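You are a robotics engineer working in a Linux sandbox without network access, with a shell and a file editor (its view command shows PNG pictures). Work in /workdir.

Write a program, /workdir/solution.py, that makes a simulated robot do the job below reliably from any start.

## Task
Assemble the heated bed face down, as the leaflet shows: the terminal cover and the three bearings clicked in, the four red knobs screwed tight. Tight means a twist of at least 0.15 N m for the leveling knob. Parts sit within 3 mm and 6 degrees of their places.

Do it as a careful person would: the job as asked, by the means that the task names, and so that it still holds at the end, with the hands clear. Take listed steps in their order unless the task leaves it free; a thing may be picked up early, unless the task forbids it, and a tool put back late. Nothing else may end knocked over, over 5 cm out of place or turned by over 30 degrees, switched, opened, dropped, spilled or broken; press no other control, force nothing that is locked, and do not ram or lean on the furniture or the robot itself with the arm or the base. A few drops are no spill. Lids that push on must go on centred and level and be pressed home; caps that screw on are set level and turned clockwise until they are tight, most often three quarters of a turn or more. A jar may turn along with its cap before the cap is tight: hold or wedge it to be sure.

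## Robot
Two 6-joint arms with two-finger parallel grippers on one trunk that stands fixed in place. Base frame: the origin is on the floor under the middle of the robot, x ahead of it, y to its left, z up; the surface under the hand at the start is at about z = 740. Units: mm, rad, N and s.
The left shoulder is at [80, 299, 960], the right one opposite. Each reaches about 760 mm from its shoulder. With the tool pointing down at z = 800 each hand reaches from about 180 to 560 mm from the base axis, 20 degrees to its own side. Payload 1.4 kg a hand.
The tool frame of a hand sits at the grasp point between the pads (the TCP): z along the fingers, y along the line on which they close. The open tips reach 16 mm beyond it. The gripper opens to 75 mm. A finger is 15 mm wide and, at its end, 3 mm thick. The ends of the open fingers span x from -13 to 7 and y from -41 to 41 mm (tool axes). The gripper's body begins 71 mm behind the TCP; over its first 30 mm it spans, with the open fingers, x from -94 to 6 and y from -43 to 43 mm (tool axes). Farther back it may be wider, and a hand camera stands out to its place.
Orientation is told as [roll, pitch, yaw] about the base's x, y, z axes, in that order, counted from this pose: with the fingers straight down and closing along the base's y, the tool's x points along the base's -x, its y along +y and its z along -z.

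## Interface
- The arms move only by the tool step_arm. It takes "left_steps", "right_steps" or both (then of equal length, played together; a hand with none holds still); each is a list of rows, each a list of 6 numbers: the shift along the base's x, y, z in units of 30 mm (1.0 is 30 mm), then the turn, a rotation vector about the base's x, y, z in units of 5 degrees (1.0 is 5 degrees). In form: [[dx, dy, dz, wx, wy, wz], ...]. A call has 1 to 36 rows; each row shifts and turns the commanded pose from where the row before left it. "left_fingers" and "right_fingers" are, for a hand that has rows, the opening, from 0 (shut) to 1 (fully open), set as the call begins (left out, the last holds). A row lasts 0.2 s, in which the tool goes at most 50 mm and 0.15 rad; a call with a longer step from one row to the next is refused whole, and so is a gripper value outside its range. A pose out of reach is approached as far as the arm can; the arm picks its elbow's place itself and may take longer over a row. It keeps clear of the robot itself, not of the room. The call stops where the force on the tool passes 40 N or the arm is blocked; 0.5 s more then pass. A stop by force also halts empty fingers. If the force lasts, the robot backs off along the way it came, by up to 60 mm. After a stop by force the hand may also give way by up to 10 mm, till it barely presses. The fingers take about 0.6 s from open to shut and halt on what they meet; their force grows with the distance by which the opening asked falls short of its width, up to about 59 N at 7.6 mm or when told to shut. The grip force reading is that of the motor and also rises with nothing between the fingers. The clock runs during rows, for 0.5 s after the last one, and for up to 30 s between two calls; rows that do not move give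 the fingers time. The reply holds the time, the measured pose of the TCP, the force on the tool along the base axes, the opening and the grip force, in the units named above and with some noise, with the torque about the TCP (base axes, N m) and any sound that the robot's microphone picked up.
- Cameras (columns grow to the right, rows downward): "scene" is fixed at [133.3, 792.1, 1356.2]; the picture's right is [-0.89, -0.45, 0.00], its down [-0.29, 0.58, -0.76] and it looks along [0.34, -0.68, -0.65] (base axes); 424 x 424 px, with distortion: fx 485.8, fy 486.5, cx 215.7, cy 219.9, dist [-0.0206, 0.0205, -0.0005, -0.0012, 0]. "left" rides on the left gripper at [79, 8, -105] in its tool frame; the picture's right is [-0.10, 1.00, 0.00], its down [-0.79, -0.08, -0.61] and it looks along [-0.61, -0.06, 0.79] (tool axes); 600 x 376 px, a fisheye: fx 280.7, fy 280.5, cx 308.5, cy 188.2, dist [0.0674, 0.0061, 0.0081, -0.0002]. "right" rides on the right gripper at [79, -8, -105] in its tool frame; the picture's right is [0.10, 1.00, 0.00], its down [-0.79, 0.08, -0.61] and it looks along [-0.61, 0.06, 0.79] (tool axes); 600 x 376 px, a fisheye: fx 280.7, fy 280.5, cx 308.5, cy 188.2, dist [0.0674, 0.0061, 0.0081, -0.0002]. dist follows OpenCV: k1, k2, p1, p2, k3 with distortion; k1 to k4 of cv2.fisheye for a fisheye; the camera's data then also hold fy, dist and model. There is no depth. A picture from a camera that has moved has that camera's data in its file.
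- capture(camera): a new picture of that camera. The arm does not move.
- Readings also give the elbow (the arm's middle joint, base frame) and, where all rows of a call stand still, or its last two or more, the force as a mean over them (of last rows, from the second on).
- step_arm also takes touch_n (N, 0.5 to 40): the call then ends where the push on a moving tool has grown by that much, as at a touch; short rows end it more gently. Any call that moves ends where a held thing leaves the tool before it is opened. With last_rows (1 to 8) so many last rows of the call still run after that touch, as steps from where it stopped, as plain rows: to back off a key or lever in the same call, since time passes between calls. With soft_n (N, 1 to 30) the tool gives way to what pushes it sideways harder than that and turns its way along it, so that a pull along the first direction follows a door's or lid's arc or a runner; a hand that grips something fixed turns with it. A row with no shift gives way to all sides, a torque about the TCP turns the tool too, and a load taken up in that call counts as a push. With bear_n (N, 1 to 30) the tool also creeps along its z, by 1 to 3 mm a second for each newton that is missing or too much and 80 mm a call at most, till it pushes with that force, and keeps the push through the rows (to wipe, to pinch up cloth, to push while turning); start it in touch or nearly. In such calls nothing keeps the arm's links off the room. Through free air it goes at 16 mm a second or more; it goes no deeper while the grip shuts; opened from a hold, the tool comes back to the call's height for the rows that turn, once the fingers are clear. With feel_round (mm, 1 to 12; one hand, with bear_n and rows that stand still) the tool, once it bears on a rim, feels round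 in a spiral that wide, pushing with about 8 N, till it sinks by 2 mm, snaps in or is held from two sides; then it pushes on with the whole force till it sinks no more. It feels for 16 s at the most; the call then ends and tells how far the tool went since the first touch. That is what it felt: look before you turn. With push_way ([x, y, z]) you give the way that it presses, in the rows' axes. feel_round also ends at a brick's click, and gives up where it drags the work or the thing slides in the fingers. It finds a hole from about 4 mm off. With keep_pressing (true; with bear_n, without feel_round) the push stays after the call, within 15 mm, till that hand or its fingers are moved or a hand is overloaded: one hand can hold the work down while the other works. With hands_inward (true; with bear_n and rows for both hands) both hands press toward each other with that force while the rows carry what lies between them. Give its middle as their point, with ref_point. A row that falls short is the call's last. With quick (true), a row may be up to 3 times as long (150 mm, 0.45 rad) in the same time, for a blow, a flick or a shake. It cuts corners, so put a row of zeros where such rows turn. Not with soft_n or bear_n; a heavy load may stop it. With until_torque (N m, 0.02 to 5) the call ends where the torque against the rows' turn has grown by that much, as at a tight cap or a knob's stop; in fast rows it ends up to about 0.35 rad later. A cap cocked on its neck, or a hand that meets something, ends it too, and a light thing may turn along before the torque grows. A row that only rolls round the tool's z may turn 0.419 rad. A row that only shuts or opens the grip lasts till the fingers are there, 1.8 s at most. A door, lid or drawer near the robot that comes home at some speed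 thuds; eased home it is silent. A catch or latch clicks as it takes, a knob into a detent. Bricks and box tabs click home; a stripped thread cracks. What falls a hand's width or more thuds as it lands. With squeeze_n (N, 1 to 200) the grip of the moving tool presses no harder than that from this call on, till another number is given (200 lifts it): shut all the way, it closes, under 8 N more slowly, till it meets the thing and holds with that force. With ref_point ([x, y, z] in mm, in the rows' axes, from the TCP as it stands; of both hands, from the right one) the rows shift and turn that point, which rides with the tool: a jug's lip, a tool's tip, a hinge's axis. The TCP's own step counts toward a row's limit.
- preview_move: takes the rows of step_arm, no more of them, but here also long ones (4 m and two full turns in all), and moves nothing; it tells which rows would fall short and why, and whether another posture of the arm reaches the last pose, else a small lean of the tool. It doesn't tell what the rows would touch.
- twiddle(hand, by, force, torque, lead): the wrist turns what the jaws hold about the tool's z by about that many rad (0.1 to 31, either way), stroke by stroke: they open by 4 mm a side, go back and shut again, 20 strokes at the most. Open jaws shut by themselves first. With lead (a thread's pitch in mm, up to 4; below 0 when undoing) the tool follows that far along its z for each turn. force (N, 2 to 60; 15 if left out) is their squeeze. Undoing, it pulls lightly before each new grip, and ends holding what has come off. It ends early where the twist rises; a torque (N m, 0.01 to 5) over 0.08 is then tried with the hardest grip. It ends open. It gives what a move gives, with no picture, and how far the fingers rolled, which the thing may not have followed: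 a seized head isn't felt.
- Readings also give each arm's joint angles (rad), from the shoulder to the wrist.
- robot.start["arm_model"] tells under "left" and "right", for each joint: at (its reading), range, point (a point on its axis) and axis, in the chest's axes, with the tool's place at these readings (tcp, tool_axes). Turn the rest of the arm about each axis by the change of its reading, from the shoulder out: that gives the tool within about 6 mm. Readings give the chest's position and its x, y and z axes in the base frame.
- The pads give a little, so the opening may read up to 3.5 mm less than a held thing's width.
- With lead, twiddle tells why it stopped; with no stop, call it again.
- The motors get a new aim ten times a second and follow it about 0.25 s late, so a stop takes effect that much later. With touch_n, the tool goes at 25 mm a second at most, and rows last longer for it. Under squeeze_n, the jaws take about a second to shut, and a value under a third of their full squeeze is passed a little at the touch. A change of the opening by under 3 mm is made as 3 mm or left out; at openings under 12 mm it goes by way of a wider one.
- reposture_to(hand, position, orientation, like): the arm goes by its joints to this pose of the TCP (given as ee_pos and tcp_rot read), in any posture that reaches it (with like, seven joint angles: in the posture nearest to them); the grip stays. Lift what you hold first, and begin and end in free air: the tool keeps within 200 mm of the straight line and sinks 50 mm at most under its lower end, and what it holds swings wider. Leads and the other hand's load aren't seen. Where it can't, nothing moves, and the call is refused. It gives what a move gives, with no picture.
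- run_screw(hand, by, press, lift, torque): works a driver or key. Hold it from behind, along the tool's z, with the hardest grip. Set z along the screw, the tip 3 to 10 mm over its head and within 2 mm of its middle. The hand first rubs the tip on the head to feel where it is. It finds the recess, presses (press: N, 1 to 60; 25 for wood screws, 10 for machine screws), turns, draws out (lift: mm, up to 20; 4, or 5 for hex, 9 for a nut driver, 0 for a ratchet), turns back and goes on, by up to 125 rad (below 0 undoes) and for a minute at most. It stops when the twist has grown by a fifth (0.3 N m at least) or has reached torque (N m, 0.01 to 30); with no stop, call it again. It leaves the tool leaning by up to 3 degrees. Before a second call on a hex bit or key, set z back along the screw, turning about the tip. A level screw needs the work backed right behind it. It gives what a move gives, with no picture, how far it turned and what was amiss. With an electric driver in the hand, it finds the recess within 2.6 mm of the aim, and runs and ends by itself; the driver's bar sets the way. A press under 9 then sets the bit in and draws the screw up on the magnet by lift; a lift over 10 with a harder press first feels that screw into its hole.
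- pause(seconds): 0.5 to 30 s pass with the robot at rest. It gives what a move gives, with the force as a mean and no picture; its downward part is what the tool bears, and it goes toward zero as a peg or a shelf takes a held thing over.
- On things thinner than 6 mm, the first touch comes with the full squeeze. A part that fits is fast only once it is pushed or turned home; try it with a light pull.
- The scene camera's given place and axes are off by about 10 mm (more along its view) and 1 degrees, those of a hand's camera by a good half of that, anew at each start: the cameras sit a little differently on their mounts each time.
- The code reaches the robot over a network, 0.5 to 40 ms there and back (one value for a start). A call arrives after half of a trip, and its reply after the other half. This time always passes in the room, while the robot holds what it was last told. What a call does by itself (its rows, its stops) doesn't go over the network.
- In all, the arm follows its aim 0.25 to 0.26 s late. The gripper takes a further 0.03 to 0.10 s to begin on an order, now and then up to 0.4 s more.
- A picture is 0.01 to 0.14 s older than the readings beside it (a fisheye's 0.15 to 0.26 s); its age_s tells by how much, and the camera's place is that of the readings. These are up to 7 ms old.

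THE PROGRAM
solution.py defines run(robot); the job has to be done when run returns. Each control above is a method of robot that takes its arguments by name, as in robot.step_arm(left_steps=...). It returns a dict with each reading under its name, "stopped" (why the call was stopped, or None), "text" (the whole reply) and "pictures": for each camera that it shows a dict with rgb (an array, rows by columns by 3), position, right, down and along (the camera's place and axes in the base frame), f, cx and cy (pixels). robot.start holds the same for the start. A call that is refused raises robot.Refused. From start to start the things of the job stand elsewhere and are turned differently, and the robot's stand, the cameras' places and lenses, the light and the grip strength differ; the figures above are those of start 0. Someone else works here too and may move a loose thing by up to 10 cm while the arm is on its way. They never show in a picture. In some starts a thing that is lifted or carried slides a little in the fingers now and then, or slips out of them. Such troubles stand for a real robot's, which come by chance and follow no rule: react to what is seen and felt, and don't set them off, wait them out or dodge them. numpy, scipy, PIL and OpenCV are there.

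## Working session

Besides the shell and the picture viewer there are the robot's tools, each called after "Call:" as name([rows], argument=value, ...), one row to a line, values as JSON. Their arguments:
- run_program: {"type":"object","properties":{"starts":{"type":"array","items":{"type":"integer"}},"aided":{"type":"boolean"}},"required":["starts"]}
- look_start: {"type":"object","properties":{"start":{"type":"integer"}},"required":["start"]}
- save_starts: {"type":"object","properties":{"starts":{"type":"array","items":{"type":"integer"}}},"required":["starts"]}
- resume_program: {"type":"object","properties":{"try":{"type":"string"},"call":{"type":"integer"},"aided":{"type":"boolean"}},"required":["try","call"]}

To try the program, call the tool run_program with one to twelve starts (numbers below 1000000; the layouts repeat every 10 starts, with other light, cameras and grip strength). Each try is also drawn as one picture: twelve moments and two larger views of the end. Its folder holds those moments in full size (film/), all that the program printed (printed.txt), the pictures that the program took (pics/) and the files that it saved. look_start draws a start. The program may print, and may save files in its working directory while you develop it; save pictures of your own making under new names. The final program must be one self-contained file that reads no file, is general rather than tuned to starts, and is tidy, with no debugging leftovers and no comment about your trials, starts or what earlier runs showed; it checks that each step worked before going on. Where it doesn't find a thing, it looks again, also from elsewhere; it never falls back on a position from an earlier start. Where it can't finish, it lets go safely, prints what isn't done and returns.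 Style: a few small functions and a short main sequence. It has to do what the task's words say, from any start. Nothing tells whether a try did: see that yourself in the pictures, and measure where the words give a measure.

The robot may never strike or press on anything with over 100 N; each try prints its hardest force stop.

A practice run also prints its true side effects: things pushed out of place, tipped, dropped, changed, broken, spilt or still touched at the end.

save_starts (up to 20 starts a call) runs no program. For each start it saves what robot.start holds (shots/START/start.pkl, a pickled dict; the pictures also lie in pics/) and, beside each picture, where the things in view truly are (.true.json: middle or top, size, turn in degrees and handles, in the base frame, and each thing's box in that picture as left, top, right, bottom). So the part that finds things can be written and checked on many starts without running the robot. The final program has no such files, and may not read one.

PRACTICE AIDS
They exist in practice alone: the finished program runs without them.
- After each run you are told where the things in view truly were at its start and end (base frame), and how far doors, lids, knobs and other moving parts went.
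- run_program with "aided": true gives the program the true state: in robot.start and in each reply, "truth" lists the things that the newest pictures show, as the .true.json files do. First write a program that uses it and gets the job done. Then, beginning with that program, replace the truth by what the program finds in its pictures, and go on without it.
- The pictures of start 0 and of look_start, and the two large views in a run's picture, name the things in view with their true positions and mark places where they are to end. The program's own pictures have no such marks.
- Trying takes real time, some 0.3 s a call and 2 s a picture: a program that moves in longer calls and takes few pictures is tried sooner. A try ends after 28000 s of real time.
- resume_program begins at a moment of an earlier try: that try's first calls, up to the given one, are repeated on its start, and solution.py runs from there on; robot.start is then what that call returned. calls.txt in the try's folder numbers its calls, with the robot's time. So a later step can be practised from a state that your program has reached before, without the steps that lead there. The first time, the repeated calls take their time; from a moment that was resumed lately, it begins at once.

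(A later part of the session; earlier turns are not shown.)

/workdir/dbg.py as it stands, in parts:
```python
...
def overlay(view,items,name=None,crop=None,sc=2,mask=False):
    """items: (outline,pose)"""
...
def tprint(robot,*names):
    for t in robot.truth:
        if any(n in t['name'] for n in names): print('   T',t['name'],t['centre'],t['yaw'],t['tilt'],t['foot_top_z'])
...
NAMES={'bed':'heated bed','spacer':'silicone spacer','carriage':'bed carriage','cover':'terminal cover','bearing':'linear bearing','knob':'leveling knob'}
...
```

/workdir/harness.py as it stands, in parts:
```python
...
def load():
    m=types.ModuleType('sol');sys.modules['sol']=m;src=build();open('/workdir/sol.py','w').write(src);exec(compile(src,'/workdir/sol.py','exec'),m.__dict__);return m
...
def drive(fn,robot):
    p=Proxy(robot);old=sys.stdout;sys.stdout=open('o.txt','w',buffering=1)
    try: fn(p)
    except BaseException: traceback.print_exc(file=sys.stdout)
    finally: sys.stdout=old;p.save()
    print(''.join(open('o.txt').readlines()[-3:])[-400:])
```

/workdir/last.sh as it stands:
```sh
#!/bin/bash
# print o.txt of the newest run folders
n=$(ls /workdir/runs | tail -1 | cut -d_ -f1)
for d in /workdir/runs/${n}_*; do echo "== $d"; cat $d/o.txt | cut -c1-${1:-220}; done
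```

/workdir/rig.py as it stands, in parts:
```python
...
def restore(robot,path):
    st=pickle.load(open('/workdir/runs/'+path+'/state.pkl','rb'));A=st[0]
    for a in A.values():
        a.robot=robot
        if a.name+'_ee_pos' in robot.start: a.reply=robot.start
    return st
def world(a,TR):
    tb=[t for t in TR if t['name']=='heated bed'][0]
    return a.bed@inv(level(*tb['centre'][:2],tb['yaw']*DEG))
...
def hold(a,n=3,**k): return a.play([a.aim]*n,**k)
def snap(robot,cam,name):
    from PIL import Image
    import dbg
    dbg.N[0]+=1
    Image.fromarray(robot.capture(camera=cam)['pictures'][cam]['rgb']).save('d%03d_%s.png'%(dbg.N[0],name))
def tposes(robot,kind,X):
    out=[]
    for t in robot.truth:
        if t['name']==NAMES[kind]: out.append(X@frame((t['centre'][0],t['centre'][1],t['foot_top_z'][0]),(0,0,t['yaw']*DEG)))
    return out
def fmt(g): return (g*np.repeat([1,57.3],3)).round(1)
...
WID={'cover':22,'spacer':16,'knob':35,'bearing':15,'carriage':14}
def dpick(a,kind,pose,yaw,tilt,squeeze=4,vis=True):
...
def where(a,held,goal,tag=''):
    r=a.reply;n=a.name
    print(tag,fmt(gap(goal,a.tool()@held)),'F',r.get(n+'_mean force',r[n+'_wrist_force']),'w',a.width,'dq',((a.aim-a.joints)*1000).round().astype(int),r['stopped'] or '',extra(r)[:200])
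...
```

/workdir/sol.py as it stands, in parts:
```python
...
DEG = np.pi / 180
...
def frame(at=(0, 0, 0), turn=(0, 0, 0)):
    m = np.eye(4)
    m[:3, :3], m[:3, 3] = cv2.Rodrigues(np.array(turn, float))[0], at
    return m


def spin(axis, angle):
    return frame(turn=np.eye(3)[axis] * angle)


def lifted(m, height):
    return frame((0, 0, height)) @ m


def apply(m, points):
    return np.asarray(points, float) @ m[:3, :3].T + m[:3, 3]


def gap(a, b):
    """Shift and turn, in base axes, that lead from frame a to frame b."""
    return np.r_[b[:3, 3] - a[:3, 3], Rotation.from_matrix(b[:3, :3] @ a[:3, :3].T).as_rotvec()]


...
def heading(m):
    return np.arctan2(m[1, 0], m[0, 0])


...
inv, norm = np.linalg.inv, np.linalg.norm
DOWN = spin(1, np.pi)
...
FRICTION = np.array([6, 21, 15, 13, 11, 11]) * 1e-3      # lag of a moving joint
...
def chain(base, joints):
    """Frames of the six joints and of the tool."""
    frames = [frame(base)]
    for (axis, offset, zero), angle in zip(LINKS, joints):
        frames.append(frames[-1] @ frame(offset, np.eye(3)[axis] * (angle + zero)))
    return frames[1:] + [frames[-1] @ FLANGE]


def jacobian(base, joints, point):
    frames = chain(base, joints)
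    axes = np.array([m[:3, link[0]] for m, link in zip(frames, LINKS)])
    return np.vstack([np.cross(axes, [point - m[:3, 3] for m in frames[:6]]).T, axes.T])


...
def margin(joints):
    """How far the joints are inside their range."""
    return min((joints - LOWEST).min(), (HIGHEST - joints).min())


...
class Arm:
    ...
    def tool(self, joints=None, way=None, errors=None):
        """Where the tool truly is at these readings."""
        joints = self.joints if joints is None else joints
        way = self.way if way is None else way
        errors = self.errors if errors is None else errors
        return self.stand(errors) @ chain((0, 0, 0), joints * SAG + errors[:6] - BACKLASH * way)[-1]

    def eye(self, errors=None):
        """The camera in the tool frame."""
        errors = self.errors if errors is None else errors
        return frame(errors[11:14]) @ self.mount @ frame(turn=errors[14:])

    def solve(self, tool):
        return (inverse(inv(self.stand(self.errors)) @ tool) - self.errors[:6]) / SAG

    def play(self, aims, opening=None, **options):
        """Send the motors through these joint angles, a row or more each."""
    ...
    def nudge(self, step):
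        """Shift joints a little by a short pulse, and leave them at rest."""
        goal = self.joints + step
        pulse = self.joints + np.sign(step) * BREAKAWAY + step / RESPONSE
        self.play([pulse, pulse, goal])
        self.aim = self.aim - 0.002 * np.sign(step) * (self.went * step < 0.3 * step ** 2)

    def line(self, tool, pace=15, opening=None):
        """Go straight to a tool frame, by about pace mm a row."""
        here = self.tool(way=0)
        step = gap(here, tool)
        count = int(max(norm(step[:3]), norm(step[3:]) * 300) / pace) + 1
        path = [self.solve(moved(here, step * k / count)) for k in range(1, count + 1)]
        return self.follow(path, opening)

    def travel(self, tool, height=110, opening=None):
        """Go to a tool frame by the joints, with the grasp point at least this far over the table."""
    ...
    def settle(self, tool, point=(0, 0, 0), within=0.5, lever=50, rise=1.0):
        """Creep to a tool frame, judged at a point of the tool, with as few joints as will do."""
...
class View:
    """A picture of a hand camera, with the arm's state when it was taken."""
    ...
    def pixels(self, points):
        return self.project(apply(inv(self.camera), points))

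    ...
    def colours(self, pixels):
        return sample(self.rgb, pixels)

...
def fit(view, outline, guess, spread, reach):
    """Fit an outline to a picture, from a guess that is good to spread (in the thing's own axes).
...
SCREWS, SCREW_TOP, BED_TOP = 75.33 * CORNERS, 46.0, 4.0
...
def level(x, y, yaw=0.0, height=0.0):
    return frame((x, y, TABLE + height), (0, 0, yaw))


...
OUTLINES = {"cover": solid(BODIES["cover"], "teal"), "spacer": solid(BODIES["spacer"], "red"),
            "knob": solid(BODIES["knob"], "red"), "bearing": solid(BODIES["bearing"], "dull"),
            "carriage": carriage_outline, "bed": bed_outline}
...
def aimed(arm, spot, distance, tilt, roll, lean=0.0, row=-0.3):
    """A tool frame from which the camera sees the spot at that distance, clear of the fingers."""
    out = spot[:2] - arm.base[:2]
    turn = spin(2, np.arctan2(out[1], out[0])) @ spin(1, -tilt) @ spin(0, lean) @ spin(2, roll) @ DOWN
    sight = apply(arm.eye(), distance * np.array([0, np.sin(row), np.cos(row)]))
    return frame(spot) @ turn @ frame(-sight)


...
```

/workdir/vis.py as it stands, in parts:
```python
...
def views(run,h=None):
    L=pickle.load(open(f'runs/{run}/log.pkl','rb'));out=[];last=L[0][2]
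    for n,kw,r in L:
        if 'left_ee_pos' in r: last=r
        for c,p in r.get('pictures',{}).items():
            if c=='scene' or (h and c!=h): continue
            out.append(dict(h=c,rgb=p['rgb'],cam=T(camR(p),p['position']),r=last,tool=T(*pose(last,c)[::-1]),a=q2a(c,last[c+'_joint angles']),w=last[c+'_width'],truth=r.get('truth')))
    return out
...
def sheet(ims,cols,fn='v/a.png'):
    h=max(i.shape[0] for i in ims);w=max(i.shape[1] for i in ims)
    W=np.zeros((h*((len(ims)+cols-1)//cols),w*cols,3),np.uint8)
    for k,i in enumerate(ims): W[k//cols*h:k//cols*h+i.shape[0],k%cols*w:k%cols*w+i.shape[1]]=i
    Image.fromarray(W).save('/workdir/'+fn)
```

```bash
cd /workdir && cat t14.py | head -40; cat > solution.py <<'E'
import sys
sys.path.insert(0,'/workdir')
import harness,pickle,time
S=harness.load()
from sol import *
from dbg import *
from rig import *
def main(robot):
    A,V,TR,bed=restore(robot,'029_start0');a=A['left'];X=world(a,TR)
    W=[]
    for p,tag in (((592,107,754),'cover'),((546,99,752),'term'),((464,172,750),'sp'),((396,25,762),'sp2'),((534,-90,750),'knob')):
      for tilt,roll,d in ((0,0,135),(0.3,1.2,135),(0.3,-1.2,135),(-0.35,0,140)):
        T=aimed(a,apply(X,p),d+15,tilt,roll,0,-0.25)
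        if margin(a.solve(T))<0.02 or T[2,3]<775: print('skip',tag,tilt,roll,T[2,3]);continue
        a.travel(T,80,75);v=View(a);W.append((tag,p,v));overlay(v,[],tag,sc=1)
    pickle.dump((W,X,bed),open('views.pkl','wb'));print('\n\n\n')
def run(robot): harness.drive(main,robot)
E
```

```text
import harness,pickle;S=harness.load()
from sol import *
from dbg import *
from rig import world
import vis
A,W,TR=pickle.load(open('runs/022_start0/state.pkl','rb'))
X=world(A['right'],TR);g=X@level(441,-232,-83*DEG)
def ortho(v,pose,h,x0,x1,y0,y1,sc,grid=10):
    xs=np.arange(x0,x1,1/sc);ys=np.arange(y1,y0,-1/sc)
    P=np.stack(np.meshgrid(xs,ys,[h]),-1)[:,:,0]
    im=np.clip(v.colours(v.pixels(apply(pose,P)))*1.15,0,255).astype(np.uint8).copy()
    for x in range(int(np.ceil(x0/grid))*grid,int(x1),grid):
        for y in range(int(np.ceil(y0/grid))*grid,int(y1)+1,grid):
            cv2.drawMarker(im,(int(round((x-x0)*sc)),int(round((y1-y)*sc))),(255,0,255) if x and y else (0,255,255),cv2.MARKER_CROSS,5)
    return im
if __name__=='__main__':
  P=[]
  for v in W['car']:
    p,s=fit(v,carriage_outline,g,(8,8,3,.01,.01,.1),12);P.append(p);print(gap(g,p)*np.repeat([1,57.3],3),s)
  # joint fit of rim parameters
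  def rim(par):
    hx,hy,arm,jx,jy,th=par;hole=75.33
    a0=np.arctan2(hole-(jx+hy)/2,hole-(hx+jy)/2);ang=a0+np.linspace(-90,90,9)*DEG
    q=np.vstack([(hx,jx),hole+arm*np.c_[np.cos(ang),np.sin(ang)],(jy,hy)])
    return np.vstack([q,q[::-1]*(-1,1),-q,q[::-1]*(1,-1)])
  par=np.array([55.5,50,9,39.5,42,2.5])
  P=[fit(v,lambda eye:[(plate(rim(par),par[5],eye),'dull')],g,(8,8,3,.01,.01,.1),12)[0] for v in W['car']]
  for it in range(4):
    obs=[]
    for v,p in zip(W['car'],P):
        seen=inv(v.camera)@p;seg=plate(rim(par),par[5],inv(seen)[:3,3])
        pts,uv,n=edge_points(v,seen,seg,2);f=v.free(uv);o,st=find_edges(v,uv,n,'dull',3);ok=f&(st>30)
        # barycentric place on the segments
        d=seg[:,1]-seg[:,0];t=np.clip(((pts[:,None]-seg[:,0])*d).sum(-1)/(d*d).sum(-1),0,1);e=norm(seg[:,0]+t[...,None]*d-pts[:,None],axis=-1);i=e.argmin(1)
        obs.append((i[ok],t[np.arange(len(i)),i][ok],(uv+o[:,None]*n)[ok],n[ok]))
    def res(x):
        r=[]
        for k,(v,p,(i,t,uv,n)) in enumerate(zip(W['car'],P,obs)):
            d=x[6+6*k:12+6*k];seen=inv(v.camera)@p@frame(d[:3],d[3:]/100);seg=plate(rim(x[:6]),x[5],inv(inv(v.camera)@p)[:3,3])
            r.append(((v.project(apply(seen,seg[i,0]+t[:,None]*(seg[i,1]-seg[i,0])))-uv)*n).sum(1));r.append(gap(g,p@frame(d[:3],d[3:]/100))/[3,3,1,.01,.01,.02])
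```

Call:
resume_program(try="029_start0", call=214, aided=true)

```text
start 0: the program ran to its end; ended at 462 s after 20 calls; force stops 0; side effects: none; picture: runs/030_start0/film.png
truly, at the start (base frame, mm): heated bed middle [470.0, 100.0, 763.0], turned -90.0 degrees; silicone spacer middle [638.0, 140.0, 749.0], turned -167.0 degrees; silicone spacer middle [310.0, 474.0, 749.0], turned 56.0 degrees; silicone spacer middle [471.0, 228.0, 749.0], turned -121.0 degrees; silicone spacer middle [309.0, 434.0, 749.0], turned 115.0 degrees; bed carriage middle [441.0, -232.0, 752.0], turned -83.0 degrees; terminal cover middle [523.0, 428.0, 747.0], turned 69.0 degrees; linear bearing middle [402.0, 329.0, 747.0], turned -77.0 degrees; linear bearing middle [315.0, 232.0, 747.0], turned -21.0 degrees; linear bearing middle [602.0, 303.0, 747.0], turned -72.0 degrees; leveling knob middle [331.0, 20.0, 746.0], turned 42.0 degrees; leveling knob middle [534.0, -90.0, 746.0], turned 155.0 degrees; leveling knob middle [459.0, -67.0, 746.0], turned 168.0 degrees; leveling knob middle [296.0, -202.0, 746.0], turned -168.0 degrees; bearing rest middle [505.0, 310.0, 748.0], turned -90.0 degrees
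truly, at the end (base frame, mm): heated bed middle [471.0, 99.0, 763.0], turned -90.0 degrees; silicone spacer middle [396.0, 23.0, 753.0], turned 168.0 degrees; silicone spacer middle [364.0, 434.0, 749.0], turned 55.0 degrees; silicone spacer middle [552.0, -28.0, 747.0], turned 36.0 degrees; silicone spacer middle [464.0, 172.0, 751.0], turned 101.0 degrees; bed carriage middle [441.0, -232.0, 752.0], turned -83.0 degrees; terminal cover middle [592.0, 107.0, 747.0], turned 91.0 degrees; linear bearing middle [402.0, 329.0, 747.0], turned -77.0 degrees; linear bearing middle [315.0, 232.0, 747.0], turned -21.0 degrees; linear bearing middle [602.0, 303.0, 747.0], turned -72.0 degrees; leveling knob middle [331.0, 20.0, 746.0], turned 42.0 degrees; leveling knob middle [534.0, -90.0, 746.0], turned 155.0 degrees; leveling knob middle [459.0, -67.0, 746.0], turned 168.0 degrees; leveling knob middle [296.0, -202.0, 746.0], turned -168.0 degrees; bearing rest middle [505.0, 310.0, 748.0], turned -90.0 degrees; leaflet middle [786.0, 100.0, 873.0], turned -93.0 degrees
```

```bash
cd /workdir && tail -3 runs/029_start0/calls.txt | cut -c1-150; ./last.sh 220
```

```text
212 400.6 s step_arm
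213 400.6 s capture
214 404.8 s step_arm
== /workdir/runs/030_start0
skip cover 0 0 781.0835970891306
skip cover -0.35 0 777.7584305155881
skip term 0 0 779.0835970891306
skip term -0.35 0 775.7584305155881
skip sp -0.35 0 773.7584305155881
skip sp2 -0.35 0 785.7584305155881
skip knob 0 0 777.0835970891306
skip knob 0.3 1.2 780.1464230776717
skip knob 0.3 -1.2 775.7685685092216
skip knob -0.35 0 773.7584305155881
```

```bash
cd /workdir && cat >> rig.py <<'E'
def ortho(v,pose,h,x0,x1,y0,y1,sc,grid=10,gain=1.15):
    xs=np.arange(x0,x1,1/sc);ys=np.arange(y1,y0,-1/sc)
    P=np.stack(np.meshgrid(xs,ys,[h]),-1)[:,:,0]
    im=np.clip(v.colours(v.pixels(apply(pose,P)))*gain,0,255).astype(np.uint8).copy()
    for x in range(int(np.ceil(x0/grid))*grid,int(x1),grid):
        for y in range(int(np.ceil(y0/grid))*grid,int(y1)+1,grid):
            cv2.drawMarker(im,(int(round((x-x0)*sc)),int(round((y1-y)*sc))),(255,0,255) if x and y else (0,255,255),cv2.MARKER_CROSS,5)
    return im
E
cat > t20.py <<'E'
import harness,pickle;S=harness.load()
from sol import *
from dbg import *
from rig import *
import vis
W,X,bed=pickle.load(open('runs/030_start0/views.pkl','rb'))
ims=[]
for tag,p,v in W:
    if tag=='cover':
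        g=X@level(592,107,91*DEG);q,s=fit(v,OUTLINES['cover'],g,(5,5,3,.005,.005,.1),8);print(fmt(gap(g,q)),s)
        ims.append(ortho(v,q,14,-22,22,-18,18,11,2,1.6))
    if tag=='term':
        g=X@level(471,99,-90*DEG);q,s=fit(v,bed_outline,g,(5,5,3,.005,.005,.1),8);print(fmt(gap(g,q)),s)
        ims.append(ortho(v,q@frame((0,75,0)),13.5,-22,22,-18,18,11,2,1.6))
    if tag=='sp2':
        g=X@level(396,23,0,4);q,s=fit(v,OUTLINES['spacer'],g,(5,5,1,.005,.005,.001),8);print(fmt(gap(g,q)),s)
        ims.append(ortho(v,q,18,-22,22,-18,18,11,2,1.2))
vis.sheet(ims[:6],3)
E
python3 t20.py
```

```text
[ 0.4  2.3 -7.3  0.  -0.   0.5] 0.9895833333333334
[ 1.  -0.5 -2.1  0.   0.   0. ] 0.9603960396039604
[-0.3  0.5  0.2  0.   0.   0.3] 0.8442982456140351
[-0.1  1.1 -0.2  0.   0.  -0. ] 0.9341085271317829
[-0.4  1.5  0.4 -0.   0.   0. ] 0.8214285714285714
[-0.1  1.3  0.5  0.   0.  -0. ] 0.6666666666666666
[ 0.1  0.6 -0.2 -0.   0.   0. ] 0.9322033898305084
```

View /workdir/v/a.png

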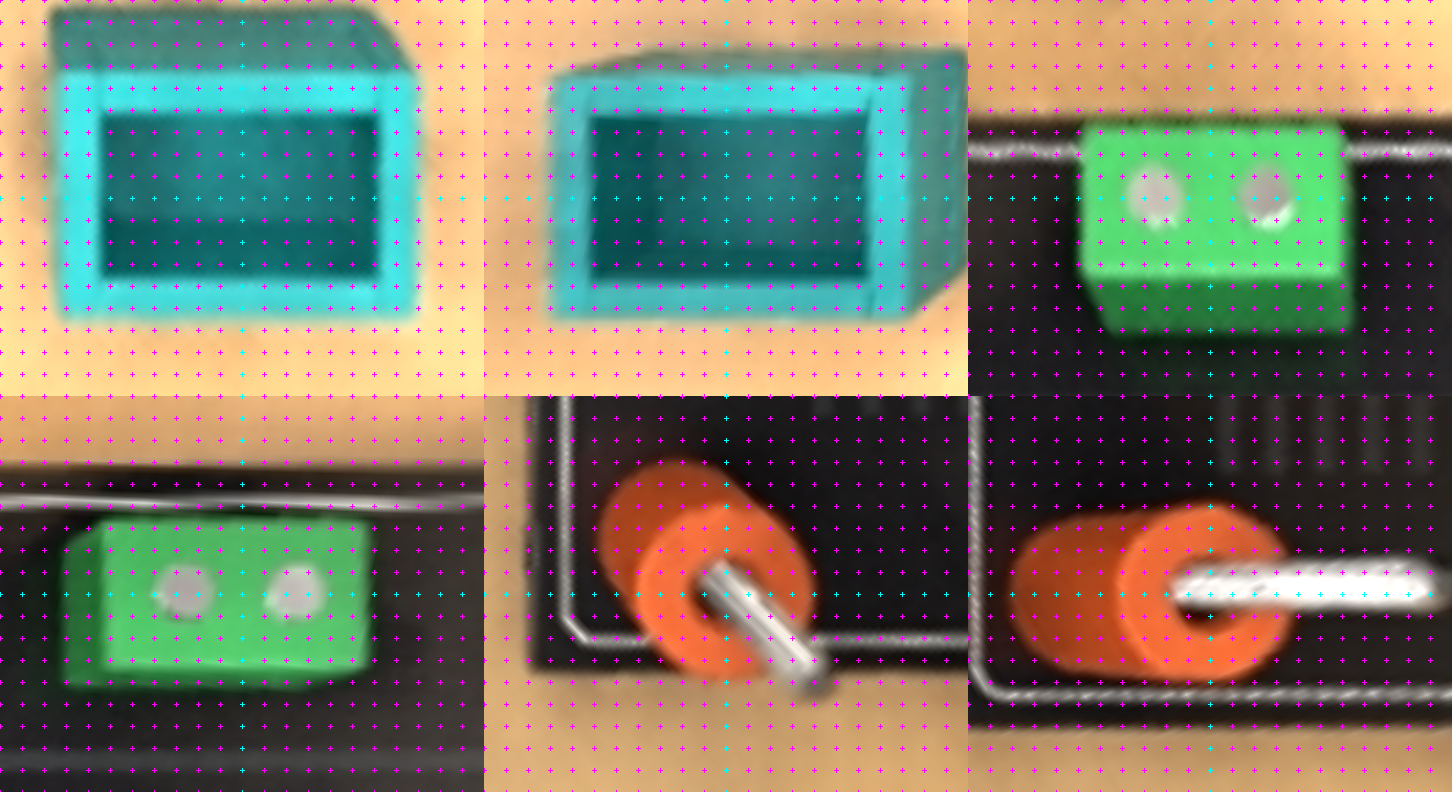

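```bash
cd /workdir && cat > t21.py <<'E'
import pickle,json,numpy as np,cv2,glob
from PIL import Image
import vis
sc=0.42
ims=[]
for s in range(10):
    st=pickle.load(open(f'shots/{s}/start.pkl','rb'));p=st['pictures']['scene']
    xs=np.arange(850,100,-1/sc);ys=np.arange(620,-620,-1/sc)
    P=np.stack(np.meshgrid(xs,ys,[740.],indexing='ij'),-1)[:,:,0]
    R=np.array([p['right'],p['down'],p['along']]);c=(P-np.array(p['position']))@R.T
    uv=np.stack([c[...,0]/c[...,2]*p['f']+p['cx'],c[...,1]/c[...,2]*p['fy']+p['cy']],-1).astype(np.float32)
    im=cv2.remap(p['rgb'],uv,None,cv2.INTER_LINEAR)
    px=lambda x,y:(int((620-y)*sc),int((850-x)*sc))
    seen={}
    for f in glob.glob(f'shots/{s}/pics/*.true.json')+glob.glob(f'shots/{s+10}/pics/*.true.json'):
        for t in json.load(open(f))['things']: seen[(t['name'],round(t['centre'][0]/8),round(t['centre'][1]/8))]=t
    for t in seen.values():
        a=np.radians(t['yaw']);Rm=np.array([[np.cos(a),-np.sin(a)],[np.sin(a),np.cos(a)]])
        q=np.array([(1,1),(1,-1),(-1,-1),(-1,1)])*np.array(t['size'][:2])/2@Rm.T+t['centre'][:2]
        col={'heated bed':(255,255,255),'silicone spacer':(255,128,0),'bed carriage':(0,255,0),'terminal cover':(0,255,255),'linear bearing':(80,80,255),'leveling knob':(255,0,0)}.get(t['name'],(255,0,255))
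        cv2.polylines(im,[np.array([px(*k) for k in q])],True,col,1)
    for y in (300,-300):
        cv2.circle(im,px(60,y),int(470*sc),(255,255,0),1)
    for x in (300,400): cv2.line(im,px(x,620),px(x,560),(255,255,255),1)
    cv2.putText(im,str(s),(5,20),0,.7,(255,255,0),2);ims.append(im)
vis.sheet(ims,3)
E
python3 t21.py
```

```text
(no output)
```

View /workdir/v/a.png

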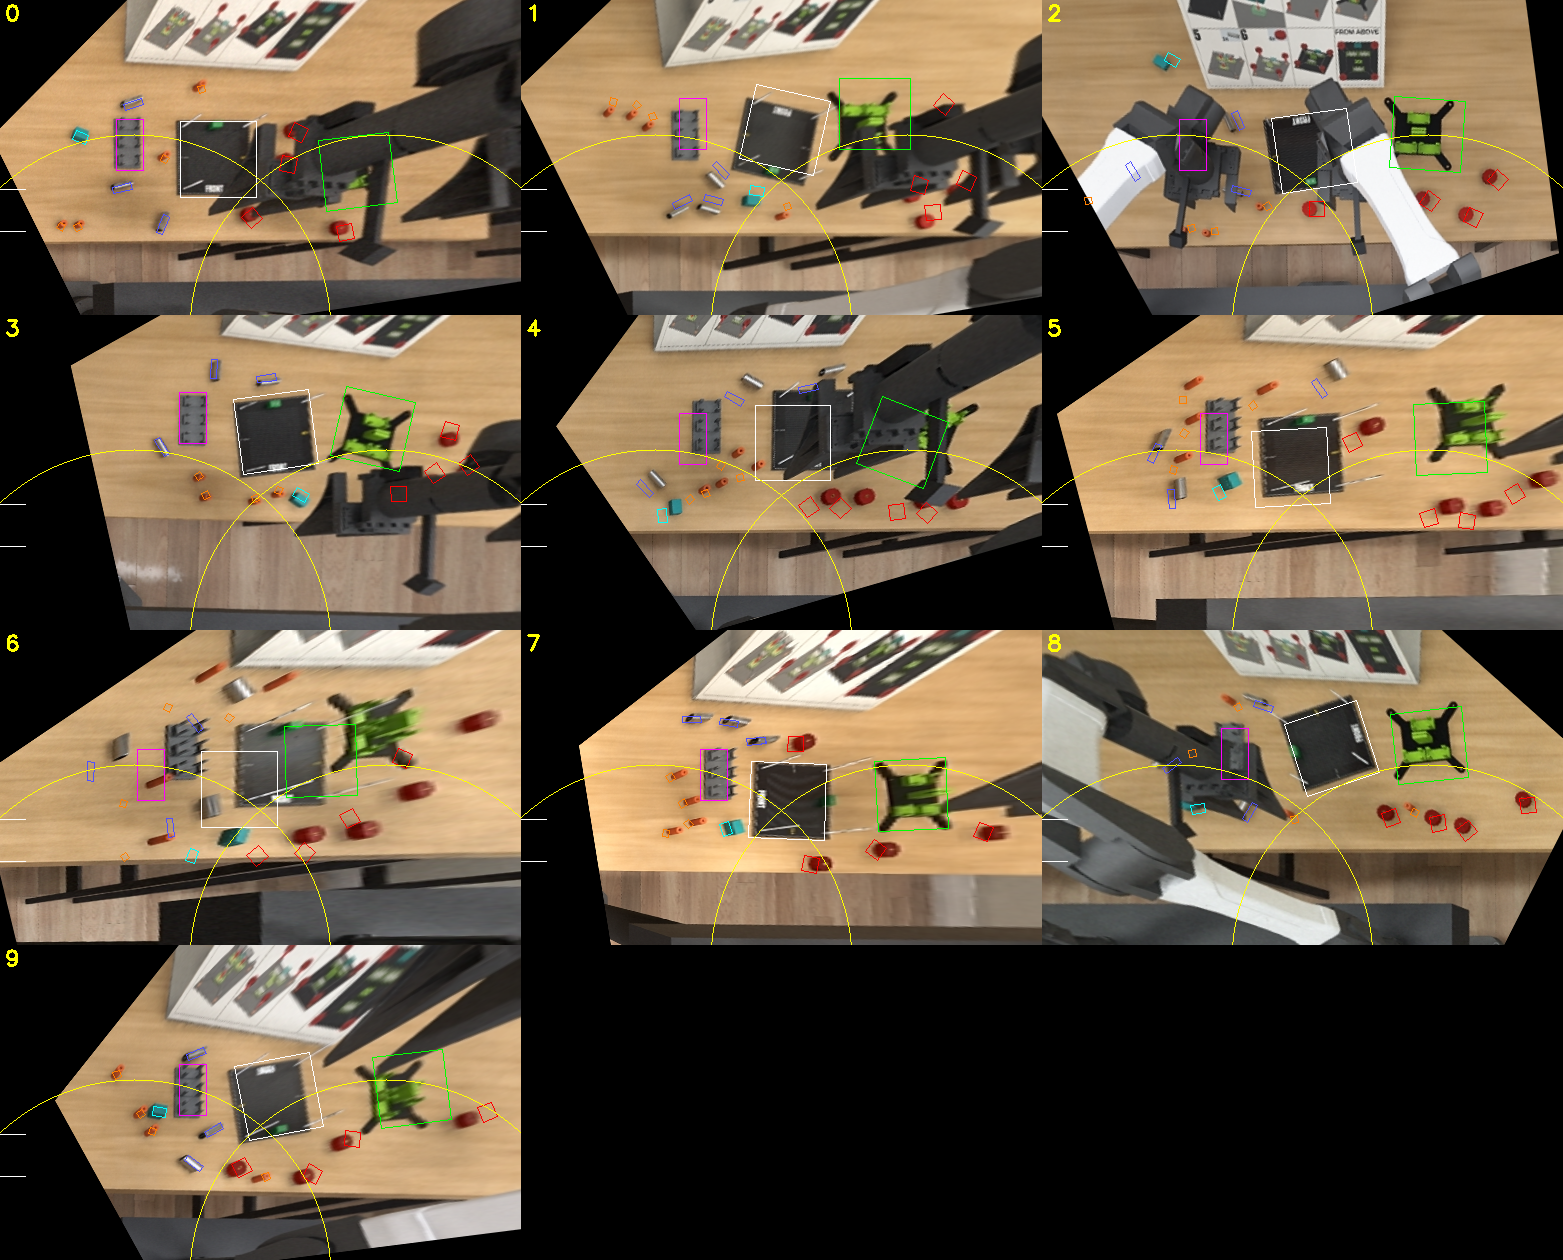

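```bash
cd /workdir
cat > p5_hands.py <<'E'
# ---------------------------------------------------------------- handling

PAD = np.array([-0.5, 0, 9])          # the point of the tool that is set on a thing's middle
STIFFNESS = np.array([80, 80, 80, 10, 10, 10]) * 1e3       # N mm for a radian


def hand(point, yaw, tilt):
    """The tool with its pads at the point, the fingers pointing tilt from the vertical toward yaw."""
    return frame(point) @ spin(2, yaw) @ spin(1, -tilt) @ DOWN @ frame(-PAD)


def swing_down(arm, point):
    """Which way the point goes, for each mm that it sinks, when only the shoulder gives."""
    way = jacobian(arm.base, arm.joints, point)[:3, 1]
    return way / -way[2]


def dab(arm, depth, force=4):
    """Sink by the shoulder alone, to that depth or until it presses; returns how far it sank."""
    top = arm.tool()[2, 3]
    lever = -jacobian(arm.base, arm.joints, arm.tool()[:3, 3])[2, 1]
    limit, step = FRICTION[1] + force * lever / STIFFNESS[1], 0.036
    while top - arm.tool()[2, 3] < depth and arm.aim[1] - arm.joints[1] < limit:
        arm.play(np.linspace(arm.aim, arm.aim + np.eye(6)[1] * step, 4)[1:])
        step = 0.014
    return top - arm.tool()[2, 3]


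def press(arm, tool, force, point):
    """Push straight down at a point of the tool, each joint wound up for its share."""
    joints = arm.solve(tool)
    lever = jacobian(arm.base, joints, apply(chain(arm.base, joints)[-1], point))[2]
    return arm.play(np.linspace(arm.aim, joints - force * lever / STIFFNESS, 4)[1:])
E
cat > solution.py <<'E'
import sys
sys.path.insert(0,'/workdir')
import harness,pickle,time
S=harness.load()
from sol import *
from dbg import *
from rig import *
def look(a,kind,held,bed,outline=bed_outline,tag=None):
    v=View(a);b,s=fit(v,outline,bed,(4,4,3,.008,.008,.03),7)
    q,s2=fit(v,OUTLINES[kind],v.tool@held,(.5,.5,.5,.005,.005,.01),3)
    print('   look bed',fmt(gap(bed,b)),round(s,2),'hand',fmt(gap(v.tool@held,q)),round(s2,2))
    if tag: overlay(v,[(OUTLINES[kind],q),(outline,b)],tag,sc=2,mask=True)
    return b,inv(v.tool)@q,v
def set_on(a,kind,held,bed,seat,entry,tol,tries=8,outline=bed_outline,fix=False):
    a.travel(lifted(bed@seat,entry+14)@inv(held))
    bed,held,v=look(a,kind,held,bed,outline,'over')
    a.line(lifted(bed@seat,entry+5)@inv(held),5)
    for n in range(tries):
        for k in range(4):
            door=bed@frame((0,0,entry))@seat;arc=swing_down(a,door[:3,3])
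            m=a.settle(frame(-2*arc)@door@inv(held),held[:3,3],tol*.8,rise=.45)
            bed,held,v=look(a,kind,held,bed,outline)
            door=bed@frame((0,0,entry))@seat;g=gap(door,a.tool()@held);c=g[:3]+arc*g[2]
            print('  settle %.2f'%m,'miss',c[:2].round(2),'h %.1f'%g[2],'turn',fmt(g)[3:])
            if norm(c)<tol and g[2]>.3: break
        d=dab(a,g[2]+4)-g[2];where(a,held,door,' dab %.1f'%d)
        if d>3: return bed,held,True
        b,h,v=look(a,kind,held,bed,outline,'touch');r=inv(b)@a.tool()@h;print('   in touch',(r[:3,3]-seat[:3,3]-(0,0,entry)).round(2));tprint(a.robot,NAMES[kind] if kind in('cover','carriage') else 'xx')
        if fix:
            ray=inv(b)[:3,:3]@((a.tool()@h)[:3,3]-v.camera[:3,3]);e=r[2,3]-seat[2,3]-entry
            held=inv(a.tool())@b@frame(-ray/ray[2]*e)@r
        a.play([a.joints]*2);a.nudge(-np.eye(6)[1]*.008)
    return bed,held,False
def main(robot):
    A,V,TR=restore(robot,'027_start0');a=A['left'];X=world(a,TR);bed=a.bed
    pose=X@level(523,428,69*DEG)
    yaw=heading(pose)-np.pi/2;WID['cover']=32
    held=dpick(a,'cover',pose,yaw,22*DEG,10)
    seat=frame((0,75,BED_TOP),(0,0,np.pi))
    bed,held,ok=set_on(a,'cover',held,bed,seat,10,.3,fix=True)
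    goal=bed@seat;T=goal@inv(held);pt=held[:3,3]
    snap(robot,'left','in');tprint(robot,'cover','heated')
    for f in (3,6,10,15,20,25,30):
        press(a,T,f,pt);where(a,held,goal,'F%d'%f)
        if 'click' in a.reply['text']: break
    snap(robot,'left','pushed');tprint(robot,'cover','heated')
    a.play([a.solve(T)]*2);hold(a,4,opening=45);a.line(lifted(T,60));snap(robot,'left','done');tprint(robot,'cover','heated')
    for (x,y),k in zip([(471,228),(310,474),(309,434),(638,140)],(0,1,2,3)):
        pose=X@level(x,y);s=apply(bed,(*SCREWS[k],BED_TOP));az=lambda p:np.arctan2(p[1]-300,p[0]-60)
        a.travel(aimed(a,pose[:3,3],220,np.clip((norm(pose[:2,3]-(60,300))-400)/300,0,.7),0));snap(robot,'left','l')
        pose=min((p for p in tposes(robot,'spacer',X) if p[2,3]<742),key=lambda p:norm(p[:2,3]-pose[:2,3]))
        r=max(norm(pose[:2,3]-(60,300)),norm(s[:2]-(60,300)));tilt=np.clip((r-440)/4.3,10,45)*DEG
        print('--- spacer',k,r,tilt/DEG)
        held=dpick(a,'spacer',pose,az(pose[:3,3]),tilt,8)
        seat=frame((*SCREWS[k],BED_TOP),(0,0,az(s)-az(pose[:3,3])+heading(pose)-heading(bed)))
        bed,held,ok=set_on(a,'spacer',held,bed,seat,42,.5,4)
        goal=bed@seat;T=goal@inv(held)
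        a.line(lifted(T,2),4);where(a,held,goal,1)
        hold(a,4,opening=30);a.line(lifted(T,70));snap(robot,'left','done');tprint(robot,'heated')
    a.travel(frame((230,a.side*420,950))@DOWN)
    pickle.dump((A,V,TR,bed),open('state.pkl','wb'));print('\n\n\n')
def run(robot): harness.drive(main,robot)
E
sed -i 's/^from sol import \*$/from sol import */' rig.py
```

```text
(no output)
```

Call:
resume_program(try="027_start0", call=84, aided=true)

```text
start 0: the program ran to its end; ended at 572 s after 374 calls; force stops 0; side effects: none; picture: runs/031_start0/film.png
truly, at the start (base frame, mm): heated bed middle [470.0, 100.0, 763.0], turned -90.0 degrees; silicone spacer middle [638.0, 140.0, 749.0], turned -167.0 degrees; silicone spacer middle [310.0, 474.0, 749.0], turned 56.0 degrees; silicone spacer middle [471.0, 228.0, 749.0], turned -121.0 degrees; silicone spacer middle [309.0, 434.0, 749.0], turned 115.0 degrees; bed carriage middle [441.0, -232.0, 752.0], turned -83.0 degrees; terminal cover middle [523.0, 428.0, 747.0], turned 69.0 degrees; linear bearing middle [402.0, 329.0, 747.0], turned -77.0 degrees; linear bearing middle [315.0, 232.0, 747.0], turned -21.0 degrees; linear bearing middle [602.0, 303.0, 747.0], turned -72.0 degrees; leveling knob middle [331.0, 20.0, 746.0], turned 42.0 degrees; leveling knob middle [534.0, -90.0, 746.0], turned 155.0 degrees; leveling knob middle [459.0, -67.0, 746.0], turned 168.0 degrees; leveling knob middle [296.0, -202.0, 746.0], turned -168.0 degrees; bearing rest middle [505.0, 310.0, 748.0], turned -90.0 degrees
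truly, at the end (base frame, mm): heated bed middle [462.0, 104.0, 763.0], turned -91.0 degrees; silicone spacer middle [386.0, 32.0, 753.0], turned -178.0 degrees; silicone spacer middle [364.0, 434.0, 749.0], turned 55.0 degrees; silicone spacer middle [543.0, 21.0, 753.0], turned -142.0 degrees; silicone spacer middle [393.0, 158.0, 753.0], turned 63.0 degrees; bed carriage middle [441.0, -232.0, 752.0], turned -83.0 degrees; terminal cover middle [537.0, 102.0, 751.0], turned 89.0 degrees; linear bearing middle [402.0, 329.0, 747.0], turned -77.0 degrees; linear bearing middle [315.0, 232.0, 747.0], turned -21.0 degrees; linear bearing middle [602.0, 303.0, 747.0], turned -72.0 degrees; leveling knob middle [331.0, 20.0, 746.0], turned 42.0 degrees; leveling knob middle [534.0, -90.0, 746.0], turned 155.0 degrees; leveling knob middle [459.0, -67.0, 746.0], turned 168.0 degrees; leveling knob middle [296.0, -202.0, 746.0], turned -168.0 degrees; bearing rest middle [505.0, 310.0, 748.0], turned -90.0 degrees
```

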